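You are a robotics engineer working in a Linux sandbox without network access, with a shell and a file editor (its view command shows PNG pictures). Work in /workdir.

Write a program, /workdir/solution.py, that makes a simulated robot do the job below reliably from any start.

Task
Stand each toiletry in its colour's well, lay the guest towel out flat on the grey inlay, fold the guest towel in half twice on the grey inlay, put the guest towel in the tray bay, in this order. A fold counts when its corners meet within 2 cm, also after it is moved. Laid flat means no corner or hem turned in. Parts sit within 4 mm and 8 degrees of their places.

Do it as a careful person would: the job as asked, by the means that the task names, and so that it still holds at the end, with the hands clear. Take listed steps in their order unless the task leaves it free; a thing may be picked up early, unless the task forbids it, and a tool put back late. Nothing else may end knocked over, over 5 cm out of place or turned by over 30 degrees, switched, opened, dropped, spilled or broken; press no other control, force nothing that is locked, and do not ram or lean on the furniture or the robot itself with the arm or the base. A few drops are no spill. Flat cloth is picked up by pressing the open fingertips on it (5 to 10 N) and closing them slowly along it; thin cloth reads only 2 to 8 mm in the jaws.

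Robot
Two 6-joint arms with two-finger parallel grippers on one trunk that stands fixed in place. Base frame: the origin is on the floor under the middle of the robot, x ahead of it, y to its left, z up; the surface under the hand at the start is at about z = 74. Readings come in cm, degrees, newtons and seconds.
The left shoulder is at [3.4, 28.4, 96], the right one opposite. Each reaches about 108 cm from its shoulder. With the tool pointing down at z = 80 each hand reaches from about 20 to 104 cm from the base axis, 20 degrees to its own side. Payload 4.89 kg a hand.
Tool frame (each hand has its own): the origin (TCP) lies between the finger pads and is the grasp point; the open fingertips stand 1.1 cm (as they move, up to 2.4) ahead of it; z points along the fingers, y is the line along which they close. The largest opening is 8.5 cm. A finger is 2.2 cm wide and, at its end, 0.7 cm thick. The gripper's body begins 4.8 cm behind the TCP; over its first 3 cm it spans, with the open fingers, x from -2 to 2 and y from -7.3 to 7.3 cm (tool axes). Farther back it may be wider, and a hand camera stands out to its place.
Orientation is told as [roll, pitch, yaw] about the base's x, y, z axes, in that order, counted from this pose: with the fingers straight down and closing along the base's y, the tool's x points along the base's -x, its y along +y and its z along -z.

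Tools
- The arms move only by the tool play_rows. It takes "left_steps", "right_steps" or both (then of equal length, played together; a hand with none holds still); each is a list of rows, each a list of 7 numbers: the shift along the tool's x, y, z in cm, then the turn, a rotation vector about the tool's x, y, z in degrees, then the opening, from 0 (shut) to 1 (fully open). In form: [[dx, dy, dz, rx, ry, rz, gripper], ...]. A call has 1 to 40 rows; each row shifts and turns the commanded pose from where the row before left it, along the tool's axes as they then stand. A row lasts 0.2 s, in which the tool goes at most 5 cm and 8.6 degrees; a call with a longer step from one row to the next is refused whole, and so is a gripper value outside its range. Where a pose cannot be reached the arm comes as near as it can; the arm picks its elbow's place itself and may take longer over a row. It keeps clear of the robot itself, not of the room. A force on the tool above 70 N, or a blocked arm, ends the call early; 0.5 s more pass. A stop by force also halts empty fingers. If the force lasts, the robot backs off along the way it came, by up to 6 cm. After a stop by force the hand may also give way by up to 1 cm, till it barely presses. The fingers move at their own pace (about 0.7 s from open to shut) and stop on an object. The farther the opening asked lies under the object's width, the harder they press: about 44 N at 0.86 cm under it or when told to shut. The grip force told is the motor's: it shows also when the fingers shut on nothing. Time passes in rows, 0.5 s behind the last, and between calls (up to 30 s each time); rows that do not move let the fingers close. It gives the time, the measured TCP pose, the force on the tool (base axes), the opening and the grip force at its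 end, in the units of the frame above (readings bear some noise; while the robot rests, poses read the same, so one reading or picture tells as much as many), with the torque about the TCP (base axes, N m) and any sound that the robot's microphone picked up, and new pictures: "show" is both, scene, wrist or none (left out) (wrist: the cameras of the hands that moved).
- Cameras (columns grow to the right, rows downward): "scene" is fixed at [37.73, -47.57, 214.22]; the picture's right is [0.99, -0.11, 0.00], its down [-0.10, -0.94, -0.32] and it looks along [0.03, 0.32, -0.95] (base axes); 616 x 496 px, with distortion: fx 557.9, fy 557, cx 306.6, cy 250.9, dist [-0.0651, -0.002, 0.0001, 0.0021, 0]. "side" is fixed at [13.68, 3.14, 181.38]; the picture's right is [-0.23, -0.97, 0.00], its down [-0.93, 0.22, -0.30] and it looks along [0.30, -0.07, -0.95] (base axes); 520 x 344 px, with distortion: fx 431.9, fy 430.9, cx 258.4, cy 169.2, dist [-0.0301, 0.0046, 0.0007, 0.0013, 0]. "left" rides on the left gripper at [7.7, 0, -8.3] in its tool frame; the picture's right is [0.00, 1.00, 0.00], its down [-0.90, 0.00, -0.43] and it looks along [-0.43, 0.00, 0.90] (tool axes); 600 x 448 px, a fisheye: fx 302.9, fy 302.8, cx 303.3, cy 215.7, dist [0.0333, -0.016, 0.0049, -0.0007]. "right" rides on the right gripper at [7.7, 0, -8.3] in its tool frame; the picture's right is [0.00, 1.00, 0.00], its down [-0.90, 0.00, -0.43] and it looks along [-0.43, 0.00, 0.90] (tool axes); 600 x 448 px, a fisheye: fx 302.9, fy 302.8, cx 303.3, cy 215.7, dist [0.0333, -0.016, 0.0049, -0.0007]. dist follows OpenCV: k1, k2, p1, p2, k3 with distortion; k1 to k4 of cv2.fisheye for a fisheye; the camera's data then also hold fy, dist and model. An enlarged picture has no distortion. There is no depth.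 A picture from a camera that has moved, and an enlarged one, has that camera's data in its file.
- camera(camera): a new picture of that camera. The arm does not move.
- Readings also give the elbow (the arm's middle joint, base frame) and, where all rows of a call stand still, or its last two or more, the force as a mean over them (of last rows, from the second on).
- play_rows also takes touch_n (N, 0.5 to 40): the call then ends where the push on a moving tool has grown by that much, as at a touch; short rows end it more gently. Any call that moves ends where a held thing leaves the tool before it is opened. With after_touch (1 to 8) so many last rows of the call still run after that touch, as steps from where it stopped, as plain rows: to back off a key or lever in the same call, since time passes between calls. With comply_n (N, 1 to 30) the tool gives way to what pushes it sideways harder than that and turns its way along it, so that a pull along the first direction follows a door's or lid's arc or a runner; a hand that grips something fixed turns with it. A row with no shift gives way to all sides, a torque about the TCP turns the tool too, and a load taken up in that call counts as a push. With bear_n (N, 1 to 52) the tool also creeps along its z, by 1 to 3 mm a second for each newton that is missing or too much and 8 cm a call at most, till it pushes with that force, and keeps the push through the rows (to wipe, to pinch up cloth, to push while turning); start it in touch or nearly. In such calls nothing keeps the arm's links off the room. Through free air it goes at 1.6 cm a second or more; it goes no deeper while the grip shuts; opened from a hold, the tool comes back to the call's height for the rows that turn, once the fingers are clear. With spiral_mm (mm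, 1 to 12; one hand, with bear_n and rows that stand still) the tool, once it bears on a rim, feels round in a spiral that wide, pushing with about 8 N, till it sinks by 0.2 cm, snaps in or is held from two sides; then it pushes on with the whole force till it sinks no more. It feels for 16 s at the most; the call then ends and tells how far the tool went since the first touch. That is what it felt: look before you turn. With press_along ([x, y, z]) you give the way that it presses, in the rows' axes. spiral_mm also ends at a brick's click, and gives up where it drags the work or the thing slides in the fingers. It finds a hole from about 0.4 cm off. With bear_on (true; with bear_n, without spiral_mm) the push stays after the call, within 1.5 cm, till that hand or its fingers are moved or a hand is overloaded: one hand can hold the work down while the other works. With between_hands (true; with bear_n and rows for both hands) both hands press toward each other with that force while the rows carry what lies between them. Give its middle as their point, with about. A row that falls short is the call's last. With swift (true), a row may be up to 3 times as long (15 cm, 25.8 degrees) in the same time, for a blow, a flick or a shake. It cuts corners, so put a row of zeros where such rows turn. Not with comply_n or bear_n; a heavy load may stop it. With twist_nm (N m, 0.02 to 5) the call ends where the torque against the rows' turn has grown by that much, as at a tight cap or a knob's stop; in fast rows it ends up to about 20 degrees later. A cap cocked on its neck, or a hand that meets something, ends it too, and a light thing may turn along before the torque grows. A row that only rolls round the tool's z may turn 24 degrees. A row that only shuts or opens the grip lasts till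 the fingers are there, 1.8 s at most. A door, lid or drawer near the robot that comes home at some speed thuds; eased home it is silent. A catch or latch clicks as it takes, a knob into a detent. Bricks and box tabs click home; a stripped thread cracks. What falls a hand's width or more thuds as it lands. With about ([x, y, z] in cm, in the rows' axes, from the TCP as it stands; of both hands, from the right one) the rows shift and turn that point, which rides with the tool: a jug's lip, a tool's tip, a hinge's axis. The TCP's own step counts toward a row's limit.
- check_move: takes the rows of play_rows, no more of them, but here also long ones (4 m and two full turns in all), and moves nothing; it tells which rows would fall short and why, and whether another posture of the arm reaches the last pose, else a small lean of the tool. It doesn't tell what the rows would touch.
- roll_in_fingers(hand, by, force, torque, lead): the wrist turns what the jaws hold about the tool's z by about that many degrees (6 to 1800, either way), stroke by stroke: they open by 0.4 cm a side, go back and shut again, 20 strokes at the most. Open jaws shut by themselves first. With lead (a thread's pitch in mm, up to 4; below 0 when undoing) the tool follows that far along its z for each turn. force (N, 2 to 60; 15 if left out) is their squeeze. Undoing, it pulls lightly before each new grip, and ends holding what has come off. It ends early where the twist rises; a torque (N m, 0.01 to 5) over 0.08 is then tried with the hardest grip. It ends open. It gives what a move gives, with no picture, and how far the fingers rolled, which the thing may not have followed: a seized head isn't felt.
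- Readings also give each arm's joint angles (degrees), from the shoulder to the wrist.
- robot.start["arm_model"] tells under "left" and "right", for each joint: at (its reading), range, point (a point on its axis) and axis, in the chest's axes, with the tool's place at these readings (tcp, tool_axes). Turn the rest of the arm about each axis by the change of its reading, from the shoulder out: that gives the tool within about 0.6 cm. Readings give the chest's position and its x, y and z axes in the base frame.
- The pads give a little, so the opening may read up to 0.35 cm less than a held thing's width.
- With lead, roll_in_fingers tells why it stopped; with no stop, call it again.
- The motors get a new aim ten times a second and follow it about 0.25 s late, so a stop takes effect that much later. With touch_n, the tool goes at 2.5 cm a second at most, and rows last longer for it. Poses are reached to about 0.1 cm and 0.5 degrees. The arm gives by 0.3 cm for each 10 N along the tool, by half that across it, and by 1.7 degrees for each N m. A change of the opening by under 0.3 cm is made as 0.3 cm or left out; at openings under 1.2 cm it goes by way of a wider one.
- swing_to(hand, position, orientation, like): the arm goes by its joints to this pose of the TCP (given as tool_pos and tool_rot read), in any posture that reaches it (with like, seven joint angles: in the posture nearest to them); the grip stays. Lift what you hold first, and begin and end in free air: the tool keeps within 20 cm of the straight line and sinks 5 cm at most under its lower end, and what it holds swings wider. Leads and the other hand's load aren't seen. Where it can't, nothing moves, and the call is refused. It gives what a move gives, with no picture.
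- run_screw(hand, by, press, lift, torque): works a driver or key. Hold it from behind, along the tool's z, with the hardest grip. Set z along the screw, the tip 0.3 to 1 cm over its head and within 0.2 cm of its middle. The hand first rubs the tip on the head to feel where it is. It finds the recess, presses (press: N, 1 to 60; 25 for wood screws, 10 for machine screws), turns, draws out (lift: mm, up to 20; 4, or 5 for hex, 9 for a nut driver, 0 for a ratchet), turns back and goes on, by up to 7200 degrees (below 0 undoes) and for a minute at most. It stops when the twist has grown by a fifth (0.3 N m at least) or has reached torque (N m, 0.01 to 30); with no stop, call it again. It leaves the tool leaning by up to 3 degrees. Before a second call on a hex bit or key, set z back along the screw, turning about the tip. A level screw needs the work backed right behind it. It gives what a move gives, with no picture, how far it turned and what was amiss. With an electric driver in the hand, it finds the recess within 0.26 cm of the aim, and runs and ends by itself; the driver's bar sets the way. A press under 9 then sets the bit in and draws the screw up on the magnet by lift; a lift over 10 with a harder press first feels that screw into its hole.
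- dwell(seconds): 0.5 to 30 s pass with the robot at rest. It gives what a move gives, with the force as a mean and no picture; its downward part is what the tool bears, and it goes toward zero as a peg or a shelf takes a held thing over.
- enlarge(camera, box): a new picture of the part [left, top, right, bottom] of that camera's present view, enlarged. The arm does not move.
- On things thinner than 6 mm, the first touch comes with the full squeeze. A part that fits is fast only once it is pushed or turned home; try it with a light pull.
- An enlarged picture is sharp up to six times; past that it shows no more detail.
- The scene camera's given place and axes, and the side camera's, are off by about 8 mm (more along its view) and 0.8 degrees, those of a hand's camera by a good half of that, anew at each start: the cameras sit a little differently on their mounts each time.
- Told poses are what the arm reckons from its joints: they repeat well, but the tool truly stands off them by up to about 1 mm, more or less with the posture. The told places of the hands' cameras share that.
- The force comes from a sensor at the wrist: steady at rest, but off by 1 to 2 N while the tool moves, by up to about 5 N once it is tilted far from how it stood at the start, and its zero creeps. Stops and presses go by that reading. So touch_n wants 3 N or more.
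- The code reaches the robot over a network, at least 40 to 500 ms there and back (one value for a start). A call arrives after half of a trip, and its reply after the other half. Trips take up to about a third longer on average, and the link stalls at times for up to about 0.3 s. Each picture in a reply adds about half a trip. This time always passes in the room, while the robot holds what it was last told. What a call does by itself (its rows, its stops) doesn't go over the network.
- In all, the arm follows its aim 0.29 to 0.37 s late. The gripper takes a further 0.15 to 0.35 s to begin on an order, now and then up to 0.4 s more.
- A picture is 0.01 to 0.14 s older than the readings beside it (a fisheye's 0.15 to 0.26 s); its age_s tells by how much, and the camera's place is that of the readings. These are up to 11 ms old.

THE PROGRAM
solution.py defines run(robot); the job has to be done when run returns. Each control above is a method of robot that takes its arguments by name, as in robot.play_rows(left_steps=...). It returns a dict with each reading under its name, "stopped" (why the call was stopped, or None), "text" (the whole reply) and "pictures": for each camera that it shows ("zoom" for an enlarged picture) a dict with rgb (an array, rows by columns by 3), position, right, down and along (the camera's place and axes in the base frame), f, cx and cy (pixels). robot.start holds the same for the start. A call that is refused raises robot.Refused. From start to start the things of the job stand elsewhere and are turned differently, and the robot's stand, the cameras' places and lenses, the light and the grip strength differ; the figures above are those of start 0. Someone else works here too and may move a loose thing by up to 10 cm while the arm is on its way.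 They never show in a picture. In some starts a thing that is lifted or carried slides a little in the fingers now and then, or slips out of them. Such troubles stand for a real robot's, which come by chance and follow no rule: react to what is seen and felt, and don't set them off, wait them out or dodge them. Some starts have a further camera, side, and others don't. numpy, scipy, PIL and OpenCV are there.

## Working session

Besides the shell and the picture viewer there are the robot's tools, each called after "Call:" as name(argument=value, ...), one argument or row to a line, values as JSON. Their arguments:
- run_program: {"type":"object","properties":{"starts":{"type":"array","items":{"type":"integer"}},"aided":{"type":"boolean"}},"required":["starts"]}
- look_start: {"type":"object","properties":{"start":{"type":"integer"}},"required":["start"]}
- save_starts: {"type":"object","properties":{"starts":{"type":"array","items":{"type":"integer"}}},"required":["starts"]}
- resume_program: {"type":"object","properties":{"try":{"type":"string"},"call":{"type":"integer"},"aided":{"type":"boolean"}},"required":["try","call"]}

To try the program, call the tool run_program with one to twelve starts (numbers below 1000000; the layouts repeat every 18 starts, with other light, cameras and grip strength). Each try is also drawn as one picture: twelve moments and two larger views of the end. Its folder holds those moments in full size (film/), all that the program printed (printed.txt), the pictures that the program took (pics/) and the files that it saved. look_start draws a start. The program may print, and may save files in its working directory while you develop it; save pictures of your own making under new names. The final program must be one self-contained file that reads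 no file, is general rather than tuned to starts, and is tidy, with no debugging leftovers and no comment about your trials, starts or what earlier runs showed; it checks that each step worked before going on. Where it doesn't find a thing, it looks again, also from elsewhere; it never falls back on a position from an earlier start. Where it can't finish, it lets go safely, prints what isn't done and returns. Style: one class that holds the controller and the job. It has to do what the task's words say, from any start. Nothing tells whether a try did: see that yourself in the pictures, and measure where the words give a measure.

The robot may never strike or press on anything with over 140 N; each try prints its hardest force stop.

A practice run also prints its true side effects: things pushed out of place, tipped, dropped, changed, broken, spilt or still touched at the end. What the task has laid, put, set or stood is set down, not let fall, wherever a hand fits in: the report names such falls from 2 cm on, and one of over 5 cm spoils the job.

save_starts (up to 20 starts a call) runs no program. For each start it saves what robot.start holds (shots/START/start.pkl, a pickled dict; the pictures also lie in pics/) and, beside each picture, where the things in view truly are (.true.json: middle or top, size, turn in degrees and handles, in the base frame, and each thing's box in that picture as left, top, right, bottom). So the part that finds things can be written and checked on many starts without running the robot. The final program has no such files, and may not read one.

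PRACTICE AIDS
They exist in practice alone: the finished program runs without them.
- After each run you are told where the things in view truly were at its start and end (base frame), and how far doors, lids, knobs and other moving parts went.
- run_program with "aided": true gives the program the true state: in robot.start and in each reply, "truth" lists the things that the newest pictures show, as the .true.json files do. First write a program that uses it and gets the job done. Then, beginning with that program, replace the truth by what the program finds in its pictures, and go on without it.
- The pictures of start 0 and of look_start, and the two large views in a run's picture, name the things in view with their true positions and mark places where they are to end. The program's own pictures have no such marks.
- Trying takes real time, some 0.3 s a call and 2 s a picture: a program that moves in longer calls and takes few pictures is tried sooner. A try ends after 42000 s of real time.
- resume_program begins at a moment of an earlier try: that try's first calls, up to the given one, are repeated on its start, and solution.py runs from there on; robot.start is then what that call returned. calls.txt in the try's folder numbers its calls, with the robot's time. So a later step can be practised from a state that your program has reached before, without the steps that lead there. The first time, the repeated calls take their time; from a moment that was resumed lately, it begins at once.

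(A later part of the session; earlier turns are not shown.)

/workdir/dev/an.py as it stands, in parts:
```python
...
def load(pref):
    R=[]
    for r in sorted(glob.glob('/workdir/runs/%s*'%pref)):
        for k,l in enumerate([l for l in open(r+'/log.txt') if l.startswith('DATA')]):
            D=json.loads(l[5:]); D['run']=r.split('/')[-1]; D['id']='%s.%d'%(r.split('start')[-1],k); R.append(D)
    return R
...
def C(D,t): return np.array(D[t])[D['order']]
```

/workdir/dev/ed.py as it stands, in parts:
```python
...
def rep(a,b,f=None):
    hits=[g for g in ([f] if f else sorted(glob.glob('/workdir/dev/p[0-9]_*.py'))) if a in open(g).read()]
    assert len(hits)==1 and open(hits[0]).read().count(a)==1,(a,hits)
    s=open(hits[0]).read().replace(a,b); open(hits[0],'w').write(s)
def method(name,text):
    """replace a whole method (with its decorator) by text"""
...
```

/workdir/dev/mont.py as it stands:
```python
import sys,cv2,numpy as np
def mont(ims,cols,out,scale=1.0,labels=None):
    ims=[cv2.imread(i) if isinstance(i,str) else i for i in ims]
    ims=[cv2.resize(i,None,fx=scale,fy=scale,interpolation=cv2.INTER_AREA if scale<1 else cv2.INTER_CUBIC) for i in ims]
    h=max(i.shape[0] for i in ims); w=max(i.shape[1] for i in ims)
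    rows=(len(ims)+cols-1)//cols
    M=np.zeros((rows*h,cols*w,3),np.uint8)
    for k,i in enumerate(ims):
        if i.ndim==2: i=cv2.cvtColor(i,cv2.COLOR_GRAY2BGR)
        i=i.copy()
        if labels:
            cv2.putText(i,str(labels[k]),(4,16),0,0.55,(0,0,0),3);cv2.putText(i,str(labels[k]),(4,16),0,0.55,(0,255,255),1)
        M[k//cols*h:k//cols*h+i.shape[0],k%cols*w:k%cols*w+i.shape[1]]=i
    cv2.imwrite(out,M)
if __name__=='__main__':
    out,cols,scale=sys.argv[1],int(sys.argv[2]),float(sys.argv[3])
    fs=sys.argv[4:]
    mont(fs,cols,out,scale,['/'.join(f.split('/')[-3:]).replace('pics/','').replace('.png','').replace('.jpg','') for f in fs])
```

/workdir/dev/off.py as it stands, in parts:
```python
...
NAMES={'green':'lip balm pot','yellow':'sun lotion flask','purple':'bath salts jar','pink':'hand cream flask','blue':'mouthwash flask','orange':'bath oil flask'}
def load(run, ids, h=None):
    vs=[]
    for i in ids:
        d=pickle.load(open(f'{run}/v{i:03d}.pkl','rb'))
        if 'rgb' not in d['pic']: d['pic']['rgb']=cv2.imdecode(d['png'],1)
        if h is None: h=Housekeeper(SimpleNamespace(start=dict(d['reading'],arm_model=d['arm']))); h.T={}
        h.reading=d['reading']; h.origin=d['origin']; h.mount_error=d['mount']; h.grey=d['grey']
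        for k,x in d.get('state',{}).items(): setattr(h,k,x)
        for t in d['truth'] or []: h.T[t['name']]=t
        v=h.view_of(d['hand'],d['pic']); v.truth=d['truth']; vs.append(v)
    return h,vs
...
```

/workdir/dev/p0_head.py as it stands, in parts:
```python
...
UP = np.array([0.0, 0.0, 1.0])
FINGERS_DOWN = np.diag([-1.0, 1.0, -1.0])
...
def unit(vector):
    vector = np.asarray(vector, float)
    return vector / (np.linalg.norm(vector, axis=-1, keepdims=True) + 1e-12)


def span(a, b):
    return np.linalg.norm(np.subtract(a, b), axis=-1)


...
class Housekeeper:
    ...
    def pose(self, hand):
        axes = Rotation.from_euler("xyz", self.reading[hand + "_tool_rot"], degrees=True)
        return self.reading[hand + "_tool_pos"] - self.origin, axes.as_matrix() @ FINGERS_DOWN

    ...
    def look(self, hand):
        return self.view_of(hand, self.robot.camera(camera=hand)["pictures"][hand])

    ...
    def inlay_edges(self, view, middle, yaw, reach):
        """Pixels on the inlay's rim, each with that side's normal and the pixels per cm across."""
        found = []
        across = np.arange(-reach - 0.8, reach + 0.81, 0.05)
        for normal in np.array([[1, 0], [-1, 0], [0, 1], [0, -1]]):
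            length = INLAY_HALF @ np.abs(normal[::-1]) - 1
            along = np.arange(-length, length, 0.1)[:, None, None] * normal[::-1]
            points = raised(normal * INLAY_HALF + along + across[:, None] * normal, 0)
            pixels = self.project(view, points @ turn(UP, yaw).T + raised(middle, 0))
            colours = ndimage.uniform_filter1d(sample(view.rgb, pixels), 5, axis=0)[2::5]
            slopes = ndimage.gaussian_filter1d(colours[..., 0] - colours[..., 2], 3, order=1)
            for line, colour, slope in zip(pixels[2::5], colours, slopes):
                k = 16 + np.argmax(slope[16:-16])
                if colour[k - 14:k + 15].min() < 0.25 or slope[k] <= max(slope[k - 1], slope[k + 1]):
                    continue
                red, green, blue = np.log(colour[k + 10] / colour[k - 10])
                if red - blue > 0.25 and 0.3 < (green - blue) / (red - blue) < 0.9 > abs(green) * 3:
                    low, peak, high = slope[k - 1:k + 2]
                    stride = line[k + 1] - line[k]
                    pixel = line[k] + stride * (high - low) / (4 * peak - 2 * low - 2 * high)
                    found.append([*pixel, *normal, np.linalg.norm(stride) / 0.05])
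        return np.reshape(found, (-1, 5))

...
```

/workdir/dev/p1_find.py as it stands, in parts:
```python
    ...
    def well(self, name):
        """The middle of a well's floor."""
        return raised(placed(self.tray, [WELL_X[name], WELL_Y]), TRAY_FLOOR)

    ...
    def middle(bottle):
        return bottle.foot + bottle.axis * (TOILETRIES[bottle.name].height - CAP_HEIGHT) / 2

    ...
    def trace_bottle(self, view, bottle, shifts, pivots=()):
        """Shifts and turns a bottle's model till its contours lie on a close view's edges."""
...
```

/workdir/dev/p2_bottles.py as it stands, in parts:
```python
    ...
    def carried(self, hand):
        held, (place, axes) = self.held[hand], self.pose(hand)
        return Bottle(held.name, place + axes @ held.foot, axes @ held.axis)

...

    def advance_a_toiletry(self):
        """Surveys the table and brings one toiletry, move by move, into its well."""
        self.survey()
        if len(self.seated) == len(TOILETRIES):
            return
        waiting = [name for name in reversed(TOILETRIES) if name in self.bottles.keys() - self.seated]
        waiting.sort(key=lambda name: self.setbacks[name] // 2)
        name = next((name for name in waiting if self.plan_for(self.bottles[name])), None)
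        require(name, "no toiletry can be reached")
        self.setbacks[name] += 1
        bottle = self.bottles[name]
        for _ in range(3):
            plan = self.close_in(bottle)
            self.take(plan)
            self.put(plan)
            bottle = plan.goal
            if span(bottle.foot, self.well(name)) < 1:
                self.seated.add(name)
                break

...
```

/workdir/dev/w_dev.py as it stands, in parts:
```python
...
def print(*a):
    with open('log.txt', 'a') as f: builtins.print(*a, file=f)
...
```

```bash
cd /workdir/dev; sed -n 146,163p ../runs/044_start46/log.txt | cut -c1-230 | sed 's/advance_a_toiletry//'; n=$(grep -n " V236 " ../runs/044_start43/log.txt | cut -d: -f1); sed -n "$((n-22)),$((n+30))p" ../runs/044_start43/log.txt | grep -v "look_from\|SEEN\|TENSION\|tension" | cut -c1-200
```

```text
  #120 t260 stand_toiletries>>take R -4.3,-18.2,5.6/5,-20,15 F-1,1,1 w4.39/0 
  #121 t262 >take>grip R -4.3,-18.2,5.6/6,-19,15 F-0,1,1 w2.56/31 
  #122 t264 >take>rest L -3.9,33.0,25.8/-0,0,-0 F0,-0,0 w3.83/0 R -4.3,-18.2,5.6/6,-19,15 F-1,1,1 w2.56/32 
TOOK err -0.04,-0.02,0.00 tilt 0/0
  #123 V35 right put>sink_into_well>glimpse
GLIMPSE [-0.32 -0.    1.55] err -0.04,-0.02,0.00 tilt 0/0
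  #124 t268 put>sink_into_well>travel R 1.0,-48.9,10.5/-10,-18,-30 F-0,0,0 w2.56/31 
  #125 V36 right put>sink_into_well>glimpse
GLIMPSE [-0.1 -0.   0.1] err 0.01,-0.05,0.04 tilt 0/0
  #126 t270 >put>sink_into_well R 1.7,-49.1,7.8/-10,-18,-30 F1,1,1 w2.56/32 stopped in row 7 (right hand): the force on the tool changed by as much as was asked; the 
  #127 t272 >put>sink_into_well R 1.7,-49.1,7.8/-10,-17,-30 F0,1,1 w2.56/32 stopped in row 3 (right hand): the force on the tool changed by as much as was asked; the 
  #128 t274 >put>sink_into_well R 1.7,-49.1,7.8/-10,-17,-30 F-1,1,7 w2.56/31 
  #129 t285 >put>sink_into_well R 1.5,-48.8,6.2/-10,-17,-30 F-0,1,2 w2.56/31 stopped in row 10 (right hand): it sank and bears again, or is held from two sides; the co
  #130 t302 >put>sink_into_well R 1.6,-48.2,6.2/-10,-17,-30 F-6,0,7 w2.56/31 
: the pink toiletry does not enter its well
FAILED 
  #131 t306 free_hands>lay_aside>travel R -3.5,-18.1,7.1/-10,-17,-30 F0,0,0 w2.56/31 
  #132 t308 stand_toiletries>free_hands>lay_aside R -3.6,-18.1,5.6/-10,-17,-30 F0,0,1 w2.56/31 stopped in row 9 (right hand): the force on the tool changed by as much as was asked; the sed: invalid option -- '2'
Usage: sed [OPTION]... {script-only-if-no-other-script} [input-file]...

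  -n, --quiet, --silent
                 suppress automatic printing of pattern space
      --debug
                 annotate program execution
  -e script, --expression=script
                 add the script to the commands to be executed
  -f script-file, --file=script-file
                 add the contents of script-file to the commands to be executed
  --follow-symlinks
                 follow symlinks when processing in place
  -i[SUFFIX], --in-place[=SUFFIX]
                 edit files in place (makes backup if SUFFIX supplied)
  -l N, --line-length=N
                 specify the desired line-wrap length for the 'l' command
  --posix
                 disable all GNU extensions.
  -E, -r, --regexp-extended
                 use extended regular expressions in the script
                 (for portability use POSIX -E).
  -s, --separate
                 consider files as separate rather than as a single,
                 continuous long stream.
      --sandbox
                 operate in sandbox mode (disable e/r/w commands).
  -u, --unbuffered
                 load minimal amounts of data from the input files and flush
                 the output buffers more often
  -z, --null-data
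                 separate lines by NUL characters
      --help     display this help and exit
      --version  output version information and exit

If no -e, --expression, -f, or --file option is given, then the first
non-option argument is taken as the sed script to interpret.  All
remaining arguments are names of input files; if no input files are
specified, then the standard input is read.

GNU sed home page: <https://www.gnu.org/software/sed/>.
General help using GNU software: <https://www.gnu.org/gethelp/>.
```

```bash
cd /workdir/dev; n=$(grep -n "V236 " ../runs/044_start43/log.txt | head -1 | cut -d: -f1); echo $n; grep -c "" ../runs/044_start43/log.txt; ls ../runs/044_start43 | grep -c pkl; grep " V2[2-4][0-9] " ../runs/044_start43/log.txt | cut -c1-40 | tr '\n' ';' | cut -c1-600; python3 - <<'E'
import re,glob,numpy as np
R=[]
for f in sorted(glob.glob('/workdir/runs/0[34]*/log.txt')):
    L=[l for l in open(f) if l.startswith(('GLIMPSE','TAKE'))]
    for i in range(1,len(L)-1):
        if L[i].startswith('GL') and L[i+1].startswith('GL') and L[i-1].startswith('TAKE'):
            g=[np.array(re.search(r'\[(.*?)\]',l).group(1).split(),float)[::2] for l in L[i:i+2]]
            e=re.search(r'err (\S+)',L[i+1]); e=np.array(e.group(1).split(','),float) if e else np.zeros(3)
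            R.append((f.split('/')[-2],re.search(r"name='(\w+)'",L[i-1]).group(1),*g,e))
print(len(R))
for r in R:
    if np.linalg.norm(r[2]-r[3])>.25 or np.linalg.norm(r[4])>.5: print(*r)
print(np.percentile([np.linalg.norm(r[2]) for r in R],[50,90,97]),np.percentile([np.linalg.norm(r[3]) for r in R],[50,90,97]))
E
```

```text
2449
487
  #1133 V220 right spread_towel>inspect_;  #1135 V221 left spread_towel>inspect_t;  #1137 V222 left spread_towel>inspect_t;  #1138 V223 right spread_towel>inspect_;  #1145 V224 right unfold>take_corner>lo;  #1175 V225 left unfold>take_corner>loo;  #1193 V226 left spread_towel>inspect_t;  #1194 V227 right spread_towel>inspect_;  #1196 V228 left spread_towel>inspect_t;  #1198 V229 left spread_towel>inspect_t;  #1199 V230 right spread_towel>inspect_;  #1217 V231 left spread_towel>inspect_t;  #1218 V232 right spread_towel>inspect_;  #1220 V233 left spread_towel>inspect_t;  #1222 V234 left spread_t
247
032_start0 purple [-0.23  0.17] [-0.05  1.13] [0.03 0.05 0.7 ]
032_start1 orange [-0.45  0.56] [-0.25  0.3 ] [ 0.03 -0.05 -0.01]
032_start1 blue [-0.33  0.5 ] [-0.19  0.21] [ 0.09 -0.06  0.01]
032_start1 pink [-0.42  0.57] [-0.14  0.17] [ 0.12 -0.1   0.01]
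032_start2 blue [-0.41  0.6 ] [-0.16  0.18] [-0.05  0.07 -0.05]
032_start2 pink [-0.47  0.64] [-0.09  0.12] [-0.02  0.11  0.03]
032_start2 yellow [-0.36  0.52] [-0.18  0.2 ] [-0.08  0.11  0.03]
032_start4 orange [-0.26  0.36] [-0.08  0.08] [ 0.05 -0.06  0.  ]
032_start4 blue [-0.18  0.38] [-0.04  0.05] [ 0.1  -0.1  -0.05]
032_start4 pink [-0.27  0.4 ] [-0.11  0.12] [ 0.03  0.01 -0.01]
032_start4 purple [-0.29  0.51] [-0.05  0.05] [ 0.05 -0.05  0.  ]
032_start6 blue [-0.29  0.42] [-0.14  0.05] [0.05 0.01 0.01]
032_start6 pink [-0.32  0.39] [-0.01  0.46] [0.02 0.06 0.37]
032_start6 yellow [-0.27  0.42] [-0.09  0.13] [ 0.15 -0.03 -0.02]
032_start7 orange [-0.35  0.58] [-0.15  0.15] [-0.11  0.07 -0.03]
032_start7 blue [-0.33  0.52] [-0.08  0.1 ] [-0.08  0.03 -0.01]
032_start7 pink [-0.35  0.55] [-0.2  0.2] [-0.11  0.07 -0.07]
032_start7 purple [-0.29  0.47] [-0.15  0.1 ] [-0.09  0.14 -0.01]
032_start8 orange [-0.29  0.51] [-0.21  0.19] [ 0.04 -0.04  0.  ]
032_start8 blue [-0.32  0.52] [-0.14  0.16] [0.01 0.06 0.  ]
032_start8 pink [-0.3   0.52] [-0.07  0.07] [ 0.02  0.01 -0.02]
032_start8 purple [-0.34  0.65] [-0.08  0.31] [ 0.09 -0.02  0.02]
035_start18 orange [-0.11  0.12] [0.03 0.6 ] [-0.03  0.06  0.45]
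035_start18 purple [-0.07  0.07] [-0.29  0.47] [ 0.11 -0.01 -0.04]
035_start19 blue [-0.26  0.32] [-0.06  0.01] [ 0.05 -0.06  0.05]
035_start19 pink [-0.32  0.43] [-0.12  0.1 ] [ 0.04 -0.09 -0.06]
035_start19 purple [-0.05  0.03] [-0.24  0.41] [ 0.1  -0.    0.01]
035_start20 blue [-0.27  0.24] [-0.02  0.37] [ 0.14 -0.06  0.41]
035_start20 purple [-0.13  0.04] [0.27 1.17] [ 0.2  -0.05  1.19]
035_start20 green [-0.24  0.33] [-0.07  0.11] [ 0.11 -0.1   0.03]
035_start21 blue [-0.32  0.51] [-0.13  0.12] [-0.04  0.02 -0.05]
035_start21 pink [-0.36  0.56] [-0.18  0.13] [-0.06 -0.    0.04]
035_start21 purple [-0.31  0.47] [-0.06  0.03] [-0.04  0.05  0.05]
035_start21 yellow [-0.37  0.55] [-0.15  0.12] [-0.04  0.06 -0.01]
035_start22 blue [-0.31  0.55] [-0.13  0.17] [ 0.06 -0.03  0.03]
035_start22 green [-0.33  0.57] [-0.17  0.27] [ 0.05 -0.1   0.02]
035_start23 orange [-0.38  0.59] [-0.12  0.21] [-0.01 -0.06 -0.  ]
035_start23 pink [-0.32  0.53] [-0.08  0.24] [ 0.15 -0.1  -0.03]
035_start24 blue [-0.31  0.42] [-0.17  0.12] [0.07 0.01 0.02]
035_start24 pink [-0.38  0.46] [-0.18  0.16] [ 0.01 -0.    0.  ]
035_start24 green [-0.28  0.46] [0.05 0.37] [ 0.08 -0.06  0.3 ]
035_start25 pink [-0.18  0.21] [-0.07  0.45] [-0.14  0.09  0.27]
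035_start25 purple [-0.3   0.37] [-0.13  0.1 ] [-0.05  0.05 -0.05]
035_start25 green [-0.46  0.79] [-0.11  0.17] [-0.04  0.06  0.03]
035_start26 orange [-0.26  0.25] [0.3  1.41] [-0.02  0.04  1.31]
035_start26 pink [-0.18  0.22] [-0.05  0.56] [-0.03 -0.02  0.31]
035_start26 purple [-0.33  0.56] [-0.13  0.11] [ 0.04  0.04 -0.04]
035_start27 pink [-0.28  0.43] [-0.11  0.15] [-0.03  0.06  0.04]
042_start28 orange [-0.29  0.48] [-0.13  0.16] [ 0.05 -0.09  0.06]
042_start28 blue [-0.24  0.38] [-0.07  0.14] [ 0.1  -0.08 -0.01]
042_start29 purple [-0.31  0.55] [-0.08  0.12] [ 0.06  0.03 -0.04]
042_start30 orange [-0.3   0.49] [-0.17  0.17] [-0.09 -0.05  0.03]
042_start30 blue [-0.25  0.44] [-0.13  0.16] [-0.09 -0.05 -0.03]
042_start30 pink [-0.42  0.64] [-0.11  0.2 ] [-0.11 -0.08 -0.03]
042_start31 pink [-1.12  1.05] [-0.2   0.37] [ 0.08 -0.1  -0.03]
042_start32 orange [-0.31  0.5 ] [-0.21  0.14] [-0.15 -0.02 -0.04]
042_start33 orange [-0.34  0.49] [-0.14  0.1 ] [ 0.   -0.   -0.04]
042_start34 pink [-0.4   0.54] [-0.16  0.18] [ 0.12 -0.04 -0.03]
042_start34 purple [-0.07  0.11] [-0.32  0.57] [ 0.15 -0.09 -0.04]
042_start34 green [-0.34  0.56] [-0.04  0.11] [0.01 0.01 0.02]
042_start35 green [-0.13  0.15] [-0.38  0.72] [-0.07 -0.01 -0.03]
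042_start36 blue [-0.32  0.41] [-0.08  0.06] [ 0.   -0.07 -0.03]
042_start37 orange [-0.35  0.53] [-0.17  0.23] [-0.02  0.05  0.04]
042_start37 pink [-0.44  0.64] [-0.1   0.13] [-0.04  0.1   0.02]
042_start37 yellow [-0.43  0.66] [-0.24  0.28] [-0.12  0.03 -0.  ]
042_start38 blue [-0.2   0.37] [-0.05  0.05] [ 0.06 -0.08 -0.05]
042_start38 green [-0.26  0.47] [-0.16  0.23] [ 0.   -0.05 -0.06]
042_start39 blue [-0.28  0.5 ] [0.21 0.48] [ 0.23 -0.08  0.45]
042_start39 pink [-0.32  0.51] [-0.17  0.2 ] [ 0.09 -0.04  0.06]
042_start39 yellow [-0.37  0.51] [-0.16  0.17] [ 0.05 -0.05  0.02]
043_start39 purple [-0.25  0.45] [0.01 0.04] [ 0.11 -0.07 -0.  ]
043_start39 yellow [-0.35  0.51] [-0.19  0.18] [ 0.05 -0.04  0.03]
044_start40 orange [-0.28  0.44] [-0.07  0.22] [ 0.16 -0.12 -0.03]
044_start40 blue [-0.28  0.42] [-0.13  0.19] [ 0.14 -0.1   0.02]
044_start40 green [-0.41  0.71] [-0.1   0.11] [-0.03 -0.06  0.02]
044_start41 pink [-0.31  0.54] [-0.15  0.34] [-0.06 -0.04  0.05]
044_start42 orange [-0.14  0.16] [0.38 1.09] [ 0.09 -0.15  1.12]
044_start43 orange [-0.23  0.4 ] [-0.14  0.16] [ 0.04 -0.04 -0.08]
044_start43 blue [-0.23  0.37] [-0.08  0.12] [ 0.05  0.   -0.03]
044_start43 pink [-0.33  0.46] [-0.08  0.1 ] [-0.05 -0.   -0.03]
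044_start44 orange [-0.34  0.49] [-0.17  0.22] [-0.01  0.04 -0.04]
044_start44 blue [-0.32  0.54] [-0.21  0.25] [ 0.04 -0.04 -0.02]
044_start44 pink [-0.32  0.55] [-0.07  0.2 ] [ 0.07 -0.07 -0.04]
044_start45 orange [-0.26  0.43] [-0.11  0.18] [ 0.02 -0.05 -0.03]
044_start45 blue [-0.28  0.43] [-0.07  0.03] [ 0.13  0.04 -0.03]
044_start46 orange [-0.35  0.56] [-0.21  0.27] [ 0.01 -0.06  0.03]
044_start46 blue [-0.3   0.48] [-0.08  0.08] [ 0.06 -0.09  0.01]
044_start46 pink [-0.32  1.55] [-0.1  0.1] [ 0.01 -0.05  0.04]
044_start46 pink [-0.35  1.53] [-0.08  0.06] [-0.02  0.06 -0.01]
044_start47 orange [-0.32  0.43] [-0.17  0.14] [ 0.06 -0.03  0.05]
044_start48 orange [-0.3   0.39] [-0.15  0.08] [ 0.01  0.08 -0.02]
044_start48 blue [-0.31  0.46] [-0.19  0.12] [-0.    0.1   0.02]
044_start48 purple [-0.32  0.46] [-0.08  0.02] [ 0.04  0.07 -0.03]
044_start48 yellow [-0.26  0.27] [-0.21  0.9 ] [-0.02  0.07  0.54]
044_start49 orange [-0.37  0.55] [-0.17  0.16] [ 0.04 -0.07 -0.02]
044_start49 blue [-0.41  0.63] [-0.2  0.3] [ 0.05 -0.09 -0.03]
044_start49 pink [-0.4  0.6] [-0.13  0.2 ] [ 0.05 -0.04  0.03]
044_start49 yellow [-0.42  0.57] [-0.21  0.24] [ 0.01  0.01 -0.01]
044_start51 orange [-0.32  0.54] [-0.21  0.17] [ 0.1  -0.02 -0.  ]
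044_start51 blue [-0.08  0.09] [0.04 0.45] [0.16 0.04 0.4 ]
[0.36796739 0.66137622 0.77242132] [0.25079872 0.462527   0.59174809]
```

```bash
cd /workdir/dev; n=$(grep -n " V235 " ../runs/044_start43/log.txt | head -1 | cut -d: -f1); sed -n "$((n)),$((n+75))p" ../runs/044_start43/log.txt | grep -v "look_from\|SEEN\|TENSION\|tension\|TIPS\|FAILED" | cut -c1-170
```

```text
SQUARED True sides 29.4,44.8,29.7,44.9 out 0.4 in 0.4
  #1224 S236 flat
TRUE flat -17.6,19.7,0.3 | -16.9,-25.1,0.3 | 12.4,-24.5,0.5 | 12.0,20.0,0.4 top 0.5 open 1.0 
  #1225 t2617 take_edge>pinch>travel L -15.7,-24.7,4.3/7,-0,1 F-0,-2,4 w3.92/1 R 11.1,-24.0,3.7/8,0,1 F-0,-0,0 w3.95/0 
  #1226 t2622 fold_once>take_edge>pinch L -15.8,-22.5,2.7/8,-0,1 F1,-1,10 w0.00/1 R 11.1,-22.0,2.6/8,-0,1 F0,-4,9 w0.39/30 
pinch: the left hand has no good hold of the towel
  #1227 t2626 take_edge>release>grip L -15.7,-22.5,2.9/8,-0,1 F-0,1,2 w3.89/0 R 11.1,-22.0,2.7/8,-0,1 F0,-0,-0 w3.89/0 
  #1228 t2628 fold_once>take_edge>release L -15.8,-22.4,9.2/8,0,1 F0,0,-0 w3.89/0 R 11.1,-21.9,9.2/8,0,1 F-0,0,0 w3.89/0 
TRUE  -17.8,19.4,0.3 | -16.7,-25.4,0.3 | 12.6,-23.6,1.1 | 12.0,19.9,0.4 top 1.1 open 1.0 
SQUARED True sides 29.5,44.1,29.9,44.9 out 0.4 in 0.4
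  #1237 t2645 take_edge>pinch>travel L -15.6,-25.4,4.6/11,0,3 F-1,-7,15 w4.17/5 R 11.2,-23.4,4.0/12,1,3 F-0,-1,0 w3.89/0 
  #1238 t2650 fold_once>take_edge>pinch L -15.7,-22.8,2.7/12,0,3 F-2,0,12 w0.00/25 R 11.2,-21.2,2.5/12,0,3 F-1,-3,10 w0.39/31 
pinch: the left hand has no good hold of the towel
  #1239 t2654 take_edge>release>grip L -15.8,-22.7,2.9/12,0,3 F0,3,3 w3.95/0 R 11.2,-21.2,2.7/12,1,3 F0,1,2 w3.89/0 
  #1240 t2656 fold_once>take_edge>release L -15.7,-22.7,9.1/12,0,3 F0,0,0 w3.92/0 R 11.1,-21.1,9.2/12,1,3 F0,-0,-1 w3.89/0 
TRUE  -18.0,18.9,0.3 | -16.4,-25.5,0.3 | 12.7,-23.4,1.2 | 11.8,19.9,0.4 top 1.2 open 1.0 
SQUARED True sides 29.2,43.6,30.0,44.4 out 0.6 in 0.4
  #1249 t2673 take_edge>pinch>travel L -15.2,-25.5,4.8/14,1,4 F-0,-6,12 w4.09/3 R 11.4,-23.3,4.0/15,1,4 F0,0,0 w3.92/0 
  #1250 t2678 fold_once>take_edge>pinch L -15.3,-23.4,4.2/14,1,4 F-1,1,14 w0.00/25 R 11.3,-21.1,2.5/15,1,4 F-1,-3,10 w0.36/31 
pinch: the left hand has no good hold of the towel
  #1251 t2682 take_edge>release>grip L -15.4,-23.4,4.4/14,1,4 F-1,0,3 w4.03/0 R 11.3,-21.0,2.6/15,1,4 F0,0,2 w3.92/0 
  #1252 t2684 fold_once>take_edge>release L -15.4,-23.3,10.6/14,1,4 F0,-0,-0 w3.89/0 R 11.3,-21.0,9.2/15,1,4 F0,-0,-0 w3.89/0 
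TRUE  -18.0,18.9,0.3 | -16.0,-24.4,1.1 | 12.8,-23.1,1.4 | 11.8,19.9,0.4 top 2.2 open 1.0 
SQUARED True sides 29.3,43.4,30.1,43.1 out 1.3 in 0.4
DATA {"t0": 2112.1, "lays0": 12, "limit": 1.8, "lean": 8, "t1": 2611.0, "lays": 5, "n_flat": 236, "flat": [[-17.57, 19.68, 0.3], [-16.87, -25.12, 0.3], [12.43, -24.52, 0.
see_to_towel: the towel's edge cannot be pinched up
SQUARED False sides 29.1,43.4,30.0,43.1 out 1.3 in 0.4
  #1269 t2710 lay_out>pinch>travel L -17.5,17.2,3.9/1,-10,-87 F-0,1,1 w3.89/0 R -15.9,-22.7,3.8/-1,-9,85 F0,0,1 w3.89/0 
  #1270 t2715 spread_towel>lay_out>pinch L -15.5,17.3,2.6/0,-10,-87 F-2,1,9 w0.36/31 R -13.8,-22.9,2.6/-1,-9,85 F-3,0,9 w0.45/8 
  #1271 t2718 spread_towel>lay_out>stretch L -8.0,17.0,37.1/0,-0,-87 F-1,1,-0 w0.31/31 R -7.8,-20.1,37.1/0,0,70 F-0,1,-0 w0.39/7 
  #1273 t2720 spread_towel>lay_out>stretch L -8.1,17.9,37.5/0,0,-87 F-1,0,-0 w0.31/31 R -8.0,-20.9,37.4/0,0,70 F0,1,0 w0.39/7 
```

```bash
cd /workdir/dev; cat > t_moved.py <<'E'
import glob,pickle,numpy as np,sys
for r in sorted(glob.glob(f'/workdir/runs/{sys.argv[1]}_*')):
    last={};out=[]
    for f in sorted(glob.glob(r+'/v*.pkl'),key=lambda f:int(f.split('/v')[-1][:-4]))[8:330]:
        d=pickle.load(open(f,'rb'))
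        for t in d['truth'] or []:
            if any(k in t['name'] for k in sys.argv[2:]) and 'bay' not in t['name'] and 'well' not in t['name']:
                c=np.array([*(np.array(t.get('centre',t.get('top')))-d['origin'])[:2],t.get('yaw',0)/4])
                if t['name'] not in last or np.abs(c-last[t['name']]).max()>0.6: out.append('%s %s %s%s'%(f[-7:-4],d['where'].split('>')[-2][:6],t['name'][-5:],(c*[1,1,4]).round(1).tolist())); last[t['name']]=c
    print(r[-2:],' | '.join(out[:9]))
E
python3 t_moved.py 044 board; python3 t_moved.py 042 board; python3 - <<'E'
import pickle
d=pickle.load(open('/workdir/runs/044_start43/v009.pkl','rb'))
for t in d['truth']: print({k:v for k,v in t.items() if k in('name','size')},end=' ')
E
```

```text
40 009 survey board[-2.5, 30.8, -93.0]
41 009 survey board[-0.4, 31.0, -86.0]
42 009 survey board[-0.7, 32.4, -107.0]
43 009 survey board[0.0, 29.0, -84.0]
44 009 survey board[-0.9, 31.5, -90.0]
45 009 survey board[-3.0, 30.8, -88.0] | 296 take_c board[-2.3, 30.6, -88.0]
46 009 survey board[1.4, 32.5, -93.0]
47 009 survey board[-1.0, 31.5, -90.0]
48 009 survey board[-1.0, 31.5, -90.0]
49 009 survey board[-2.3, 31.7, -86.0]
50 009 work board[-1.1, 32.6, -92.0]
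51 009 survey board[0.4, 33.1, -101.0]
28 009 survey board[1.3, 32.5, -93.0]
29 009 survey board[-1.0, 31.5, -90.0]
30 009 survey board[-1.0, 31.6, -90.0]
31 009 survey board[-2.3, 31.8, -86.0]
32 009 survey board[-0.6, 32.8, -92.0]
33 009 survey board[0.4, 33.1, -101.0]
34 009 survey board[-1.0, 31.4, -89.0]
35 009 survey board[-1.8, 31.7, -87.0]
36 009 survey board[-2.3, 29.0, -100.0]
37 009 survey board[-1.7, 31.5, -90.0]
38 009 survey board[-2.3, 29.8, -86.0]
39 009 survey board[-0.5, 30.8, -90.0]
{'name': 'bath oil flask', 'size': [2.8, 2.8, 7.6]} {'name': 'mouthwash flask', 'size': [3.2, 3.2, 7.0]} {'name': 'hand cream flask', 'size': [2.6, 2.6, 6.8]} {'name': 'bath salts jar', 'size': [3.6, 3.6, 5.6]} {'name': 'sun lotion flask', 'size': [2.4, 2.4, 7.2]} {'name': 'lip balm pot', 'size': [3.0, 3.0, 4.8]} {'name': 'guest towel'} {'name': 'grey inlay', 'size': [50.0, 38.0]} {'name': 'tray bay', 'size': [18.8, 28.6]} {'name': 'work board', 'size': [11.0, 30.0, 0.9]} {'name': 'bath tray', 'size': [27.0, 30.0, 2.2]} {'name': 'letter box door of flat 8'} {'name': 'letter box door of flat 7'} 
```

```bash
cd /workdir/dev; for s in 40 41 42 43 44 45 46 47 48 49; do grep -B8 "^see_to_towel: the towel does not lie sq" ../runs/044_start$s/log.txt | grep -v "^DATA\|SEEN\| t[0-9]* " | awk -v s=$s '/ V[0-9]+ /{v=$2" "$4} /^TRUE/{t=$0} /^SQUARED/{q=$0} /^see_to/{print s,v,q,t}' | cut -c1-250; done
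```

```text
43 V277 measure_towel>inspect_towel>look_from SQUARED False sides 29.1,43.2,29.7,40.0 out 2.0 in 0.4 
45 V248 see_to_towel>gap_in_bay>look_from SQUARED False sides 16.4,24.8,21.8,14.6 out 4.2 in 5.1 TRUE  9.5,-31.8,0.9 | 9.8,-30.4,1.1 | 10.5,-30.1,1.7 | 9.6,-31.3,3.8 top 3.9 open 0.27 
46 V209 see_to_towel>gap_in_bay>look_from SQUARED False sides 15.1,24.8,20.7,14.1 out 4.8 in 4.8 TRUE  10.4,-28.9,1.4 | 9.5,-28.9,0.9 | 9.8,-29.8,2.9 | 9.7,-28.2,2.3 top 3.7 open 0.26 
46 V271 measure_towel>inspect_towel>look_from SQUARED False sides 29.2,43.7,29.7,41.8 out 1.8 in 0.8 TRUE  10.4,-28.9,1.4 | 9.5,-28.9,0.9 | 9.8,-29.8,2.9 | 9.7,-28.2,2.3 top 3.7 open 0.26 
48 V202 see_to_towel>gap_in_bay>look_from SQUARED False sides 15.1,24.3,20.5,14.3 out 4.7 in 5.1 TRUE  8.2,-29.9,2.2 | 9.1,-30.7,2.6 | 9.0,-30.0,1.1 | 8.8,-29.8,1.6 top 4.3 open 0.25 
49 V97 measure_towel>inspect_towel>look_from SQUARED False sides 30.0,22.6,29.6,23.3 out 1.0 in 0.6 
49 V215 measure_towel>inspect_towel>look_from SQUARED False sides 12.7,22.7,15.5,23.4 out 1.2 in 0.4 
```

```bash
cd /workdir/dev; python3 tv.py 3 1.0 044_45:246,247,248:2.6:-20,20,-60,-20 044_46:207,208,209:2.6:-20,20,-60,-20 044_48:200,201,202:2.6:-20,20,-60,-20 044_49:93,94,95,96,97:1:-22,18,-8,32 044_49:211,212,213,214,215:2:-22,18,-8,32
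```

```text
(no output)
```

View /workdir/view/a.jpg

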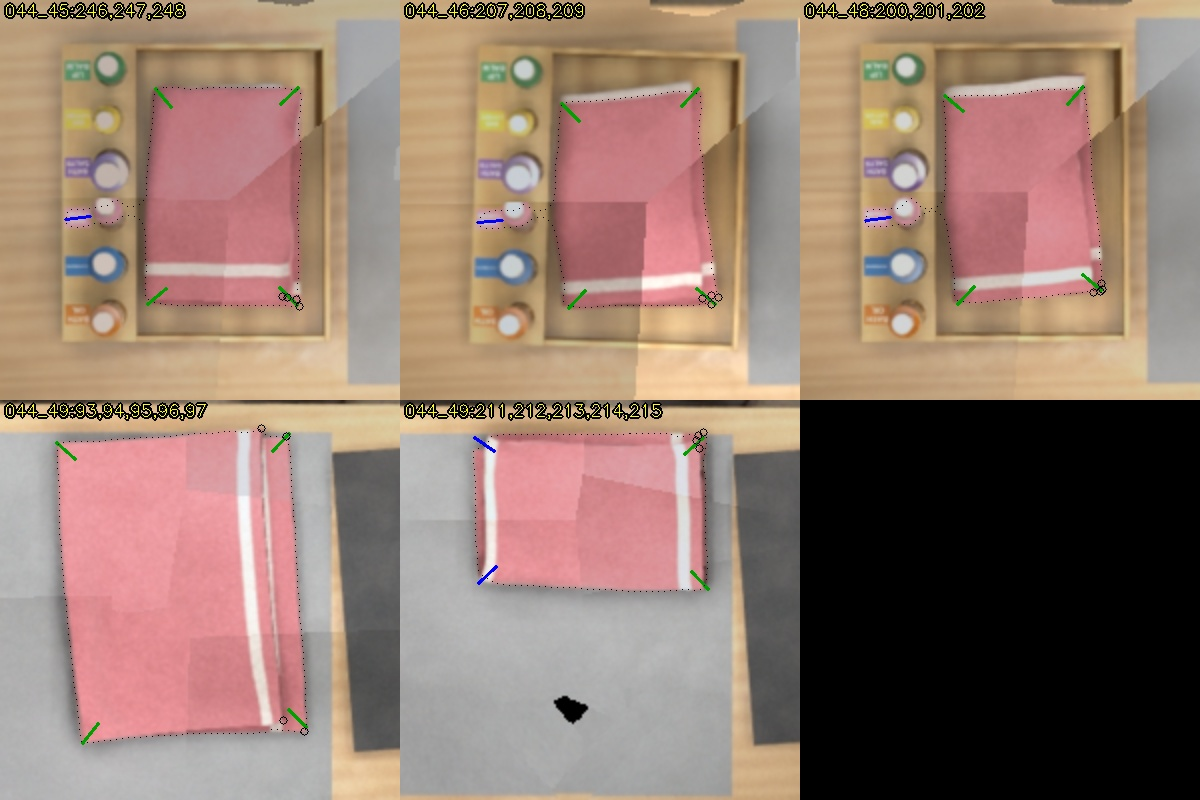

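```bash
cd /workdir/dev; cat an.py; python3 - <<'E'
import glob,json,numpy as np
R=[]
for r in sorted(glob.glob('/workdir/runs/044_*')):
    for l in open(r+'/log.txt'):
        if l.startswith('DATA'):
            D=json.loads(l[5:])
            if 'one' in D and 'order' in D and D['lean']<12:
                o=D['order'];C=np.array(D['one'])[o];F=np.array(D['flat'])[o]
                R.append((0,D['lean'],D['w1'][0],C[1,1]-C[0,1],F[1,2],D['misses'][0],C[1,0]-C[0,0],D['quad0'][0][1]-F[1,1],int(r[-2:]))); R.append((1,D['lean'],D['w1'][1],C[2,1]-C[3,1],F[2,2],D['misses'][1],C[2,0]-C[3,0],D['quad0'][1][1]-F[2,1],int(r[-2:])))
R=np.array(R)
for h in (0,1):
    for lean in (4,8):
        S=R[(R[:,0]==h)&(R[:,1]==lean)]; S=S[np.argsort(S[:,2])]
        print(h,lean,len(S),'mean %.2f sd %.2f'%(S[:,3].mean(),S[:,3].std()),' '.join('%.2f:%.1f'%(a,b) for a,b in S[:,2:4]))
print(np.mean(R[:,5]-R[:,3]),np.std(R[:,5]-R[:,3]))
E
```

```text
import json,glob,sys,numpy as np,re
def load(pref):
    R=[]
    for r in sorted(glob.glob('/workdir/runs/%s*'%pref)):
        for k,l in enumerate([l for l in open(r+'/log.txt') if l.startswith('DATA')]):
            D=json.loads(l[5:]); D['run']=r.split('/')[-1]; D['id']='%s.%d'%(r.split('start')[-1],k); R.append(D)
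    return R
def mx(C):
    C=np.array(C)[:,:2]; return np.linalg.norm(C[:,None]-C[None],axis=-1).max()
def f(x,n=1): return ','.join('%.*f'%(n,v) for v in np.ravel(x))
def C(D,t): return np.array(D[t])[D['order']]
0 4 18 mean -0.49 sd 0.70 0.32:-0.1 0.33:-0.6 0.36:0.6 0.36:0.1 0.36:-0.4 0.36:-0.2 0.36:-0.7 0.39:0.6 0.39:-1.4 0.40:-1.3 0.41:-0.1 0.41:0.1 0.43:-1.8 0.44:-1.4 0.48:-1.3 0.48:-0.6 0.59:0.3 0.63:-0.7
0 8 10 mean -0.21 sd 0.67 0.29:1.1 0.32:-0.7 0.32:1.0 0.36:-0.3 0.39:-0.5 0.41:-0.7 0.41:-0.3 0.44:-0.4 0.68:-0.3 0.72:-1.0
1 4 18 mean -0.13 sd 0.64 0.28:-0.7 0.28:-1.0 0.36:1.0 0.36:0.1 0.37:0.5 0.39:0.0 0.41:0.7 0.41:-0.2 0.44:0.0 0.44:0.5 0.44:-0.2 0.44:-0.5 0.48:-1.4 0.48:0.1 0.51:0.0 0.52:0.1 0.53:-1.4 0.63:0.0
1 8 10 mean 0.10 sd 0.54 0.27:1.0 0.39:0.5 0.40:0.3 0.41:0.1 0.43:0.3 0.44:0.2 0.44:-0.2 0.44:-0.1 0.53:-1.2 0.75:0.1
0.07410714285714295 0.2903494002657727
```

```bash
cd /workdir/dev; mkdir -p old/c7; cp p*.py old/c7/; cat ed.py; cat > e8.py <<'E'
from ed import *
rep('''                if red - blue > 0.25 and 0.3 < (green - blue) / (red - blue) < 0.9 > abs(green) * 3:''',
    '''                if red - blue > 0.15 and 0.3 < (green - blue) / (red - blue) < 1.1 and abs(green) < 0.3:''')
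method('glimpse','''    def allow_for_slide(self, hand):
        """Looks how far the held bottle has slid along its axis. Its distance does not show well."""
        view, bottle, held = self.look(hand), self.carried(hand), self.held[hand]
        seen = self.trace_bottle(view, bottle, self.pose(hand)[1].T[::2])
        ways = np.c_[bottle.axis, unit(self.middle(bottle) - view.place)]
        slide = np.linalg.lstsq(ways, seen.foot - bottle.foot, rcond=None)[0][0]
        if slide > 0.2:
            self.held[hand] = held._replace(foot=held.foot - slide * held.axis)
''')
E
cat > t_gl.py <<'E'
from off import *
import re
from multiprocessing import Pool
def one(a):
    run,i,name,g,e,ax=a
    d=pickle.load(open(f'{run}/v{i:03d}.pkl','rb'))
    R=Rotation.from_euler('xyz',d['reading']['right_tool_rot'],degrees=True).as_matrix()@FINGERS_DOWN
    axis=UP@R; t=[t for t in d['truth'] if t['name']==NAMES[name]]
    if not t: return
    mid=(np.array(t[0]['centre'])-.75*UP-d['reading']['right_tool_pos'])@R
    ray=unit(mid-[7.7,0,-8.3]); s=np.linalg.lstsq(np.c_[axis,ray],np.array([g[0],0,g[1]]),rcond=None)[0]
    return -s[0],e[2],span(e[:2],0)
A=[]
for f in sorted(glob.glob('/workdir/runs/0[34]*/log.txt')):
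    L=[l for l in open(f) if l.startswith(('GLIMPSE','TAKE')) or '>glimpse' in l]
    for i in range(len(L)-4):
        if L[i].startswith('TAKE') and L[i+4].startswith('GL') and L[i+2].startswith('GL') and 'err' in L[i+4]:
            A.append((f[:-8],int(re.search(r' V(\d+)',L[i+3]).group(1)),re.search(r"name='(\w+)'",L[i]).group(1),np.array(re.search(r'\[(.*?)\]',L[i+4]).group(1).split(),float)[::2],np.array(re.search(r'err (\S+)',L[i+4]).group(1).split(','),float),0))
X=np.array([x for x in map(one,A) if x]); print(len(X),np.percentile(X[:,0]-X[:,1],[0,2,10,50,90,98,100])); print(X[(np.abs(X[:,:2])>.2).any(axis=1)].T); print(np.percentile(X[:,2],[50,90,100]))
E
python3 t_gl.py
```

```text
import glob
def rep(a,b,f=None):
    hits=[g for g in ([f] if f else sorted(glob.glob('/workdir/dev/p[0-9]_*.py'))) if a in open(g).read()]
    assert len(hits)==1 and open(hits[0]).read().count(a)==1,(a,hits)
    s=open(hits[0]).read().replace(a,b); open(hits[0],'w').write(s)
def method(name,text):
    """replace a whole method (with its decorator) by text"""
    import re
    for g in sorted(glob.glob('/workdir/dev/p[0-9]_*.py')):
        s=open(g).read()
        m=re.search(r'^(    @staticmethod\n)?    def %s\(.*?(?=^\n    (def |@|# ---)|\Z)'%name,s,re.S|re.M)
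        if m:
            text=text.lstrip('\n'); open(g,'w').write(s[:m.start()]+text+s[m.end()+(0 if text else 1):]); return
    raise KeyError(name)
247 [-0.19 -0.13 -0.1  -0.03  0.05  0.1   0.15]
[[0.3  0.77 0.26 0.42 0.22 1.15 0.3  0.29 0.25 1.25 0.35 0.23 0.49 1.14 0.5  0.37]
 [0.35 0.7  0.37 0.45 0.41 1.19 0.3  0.32 0.27 1.31 0.31 0.23 0.45 1.12 0.54 0.4 ]
 [0.06 0.06 0.06 0.07 0.15 0.21 0.1  0.13 0.17 0.04 0.04 0.13 0.24 0.17 0.07 0.16]]
[0.07 0.15 0.25]
```

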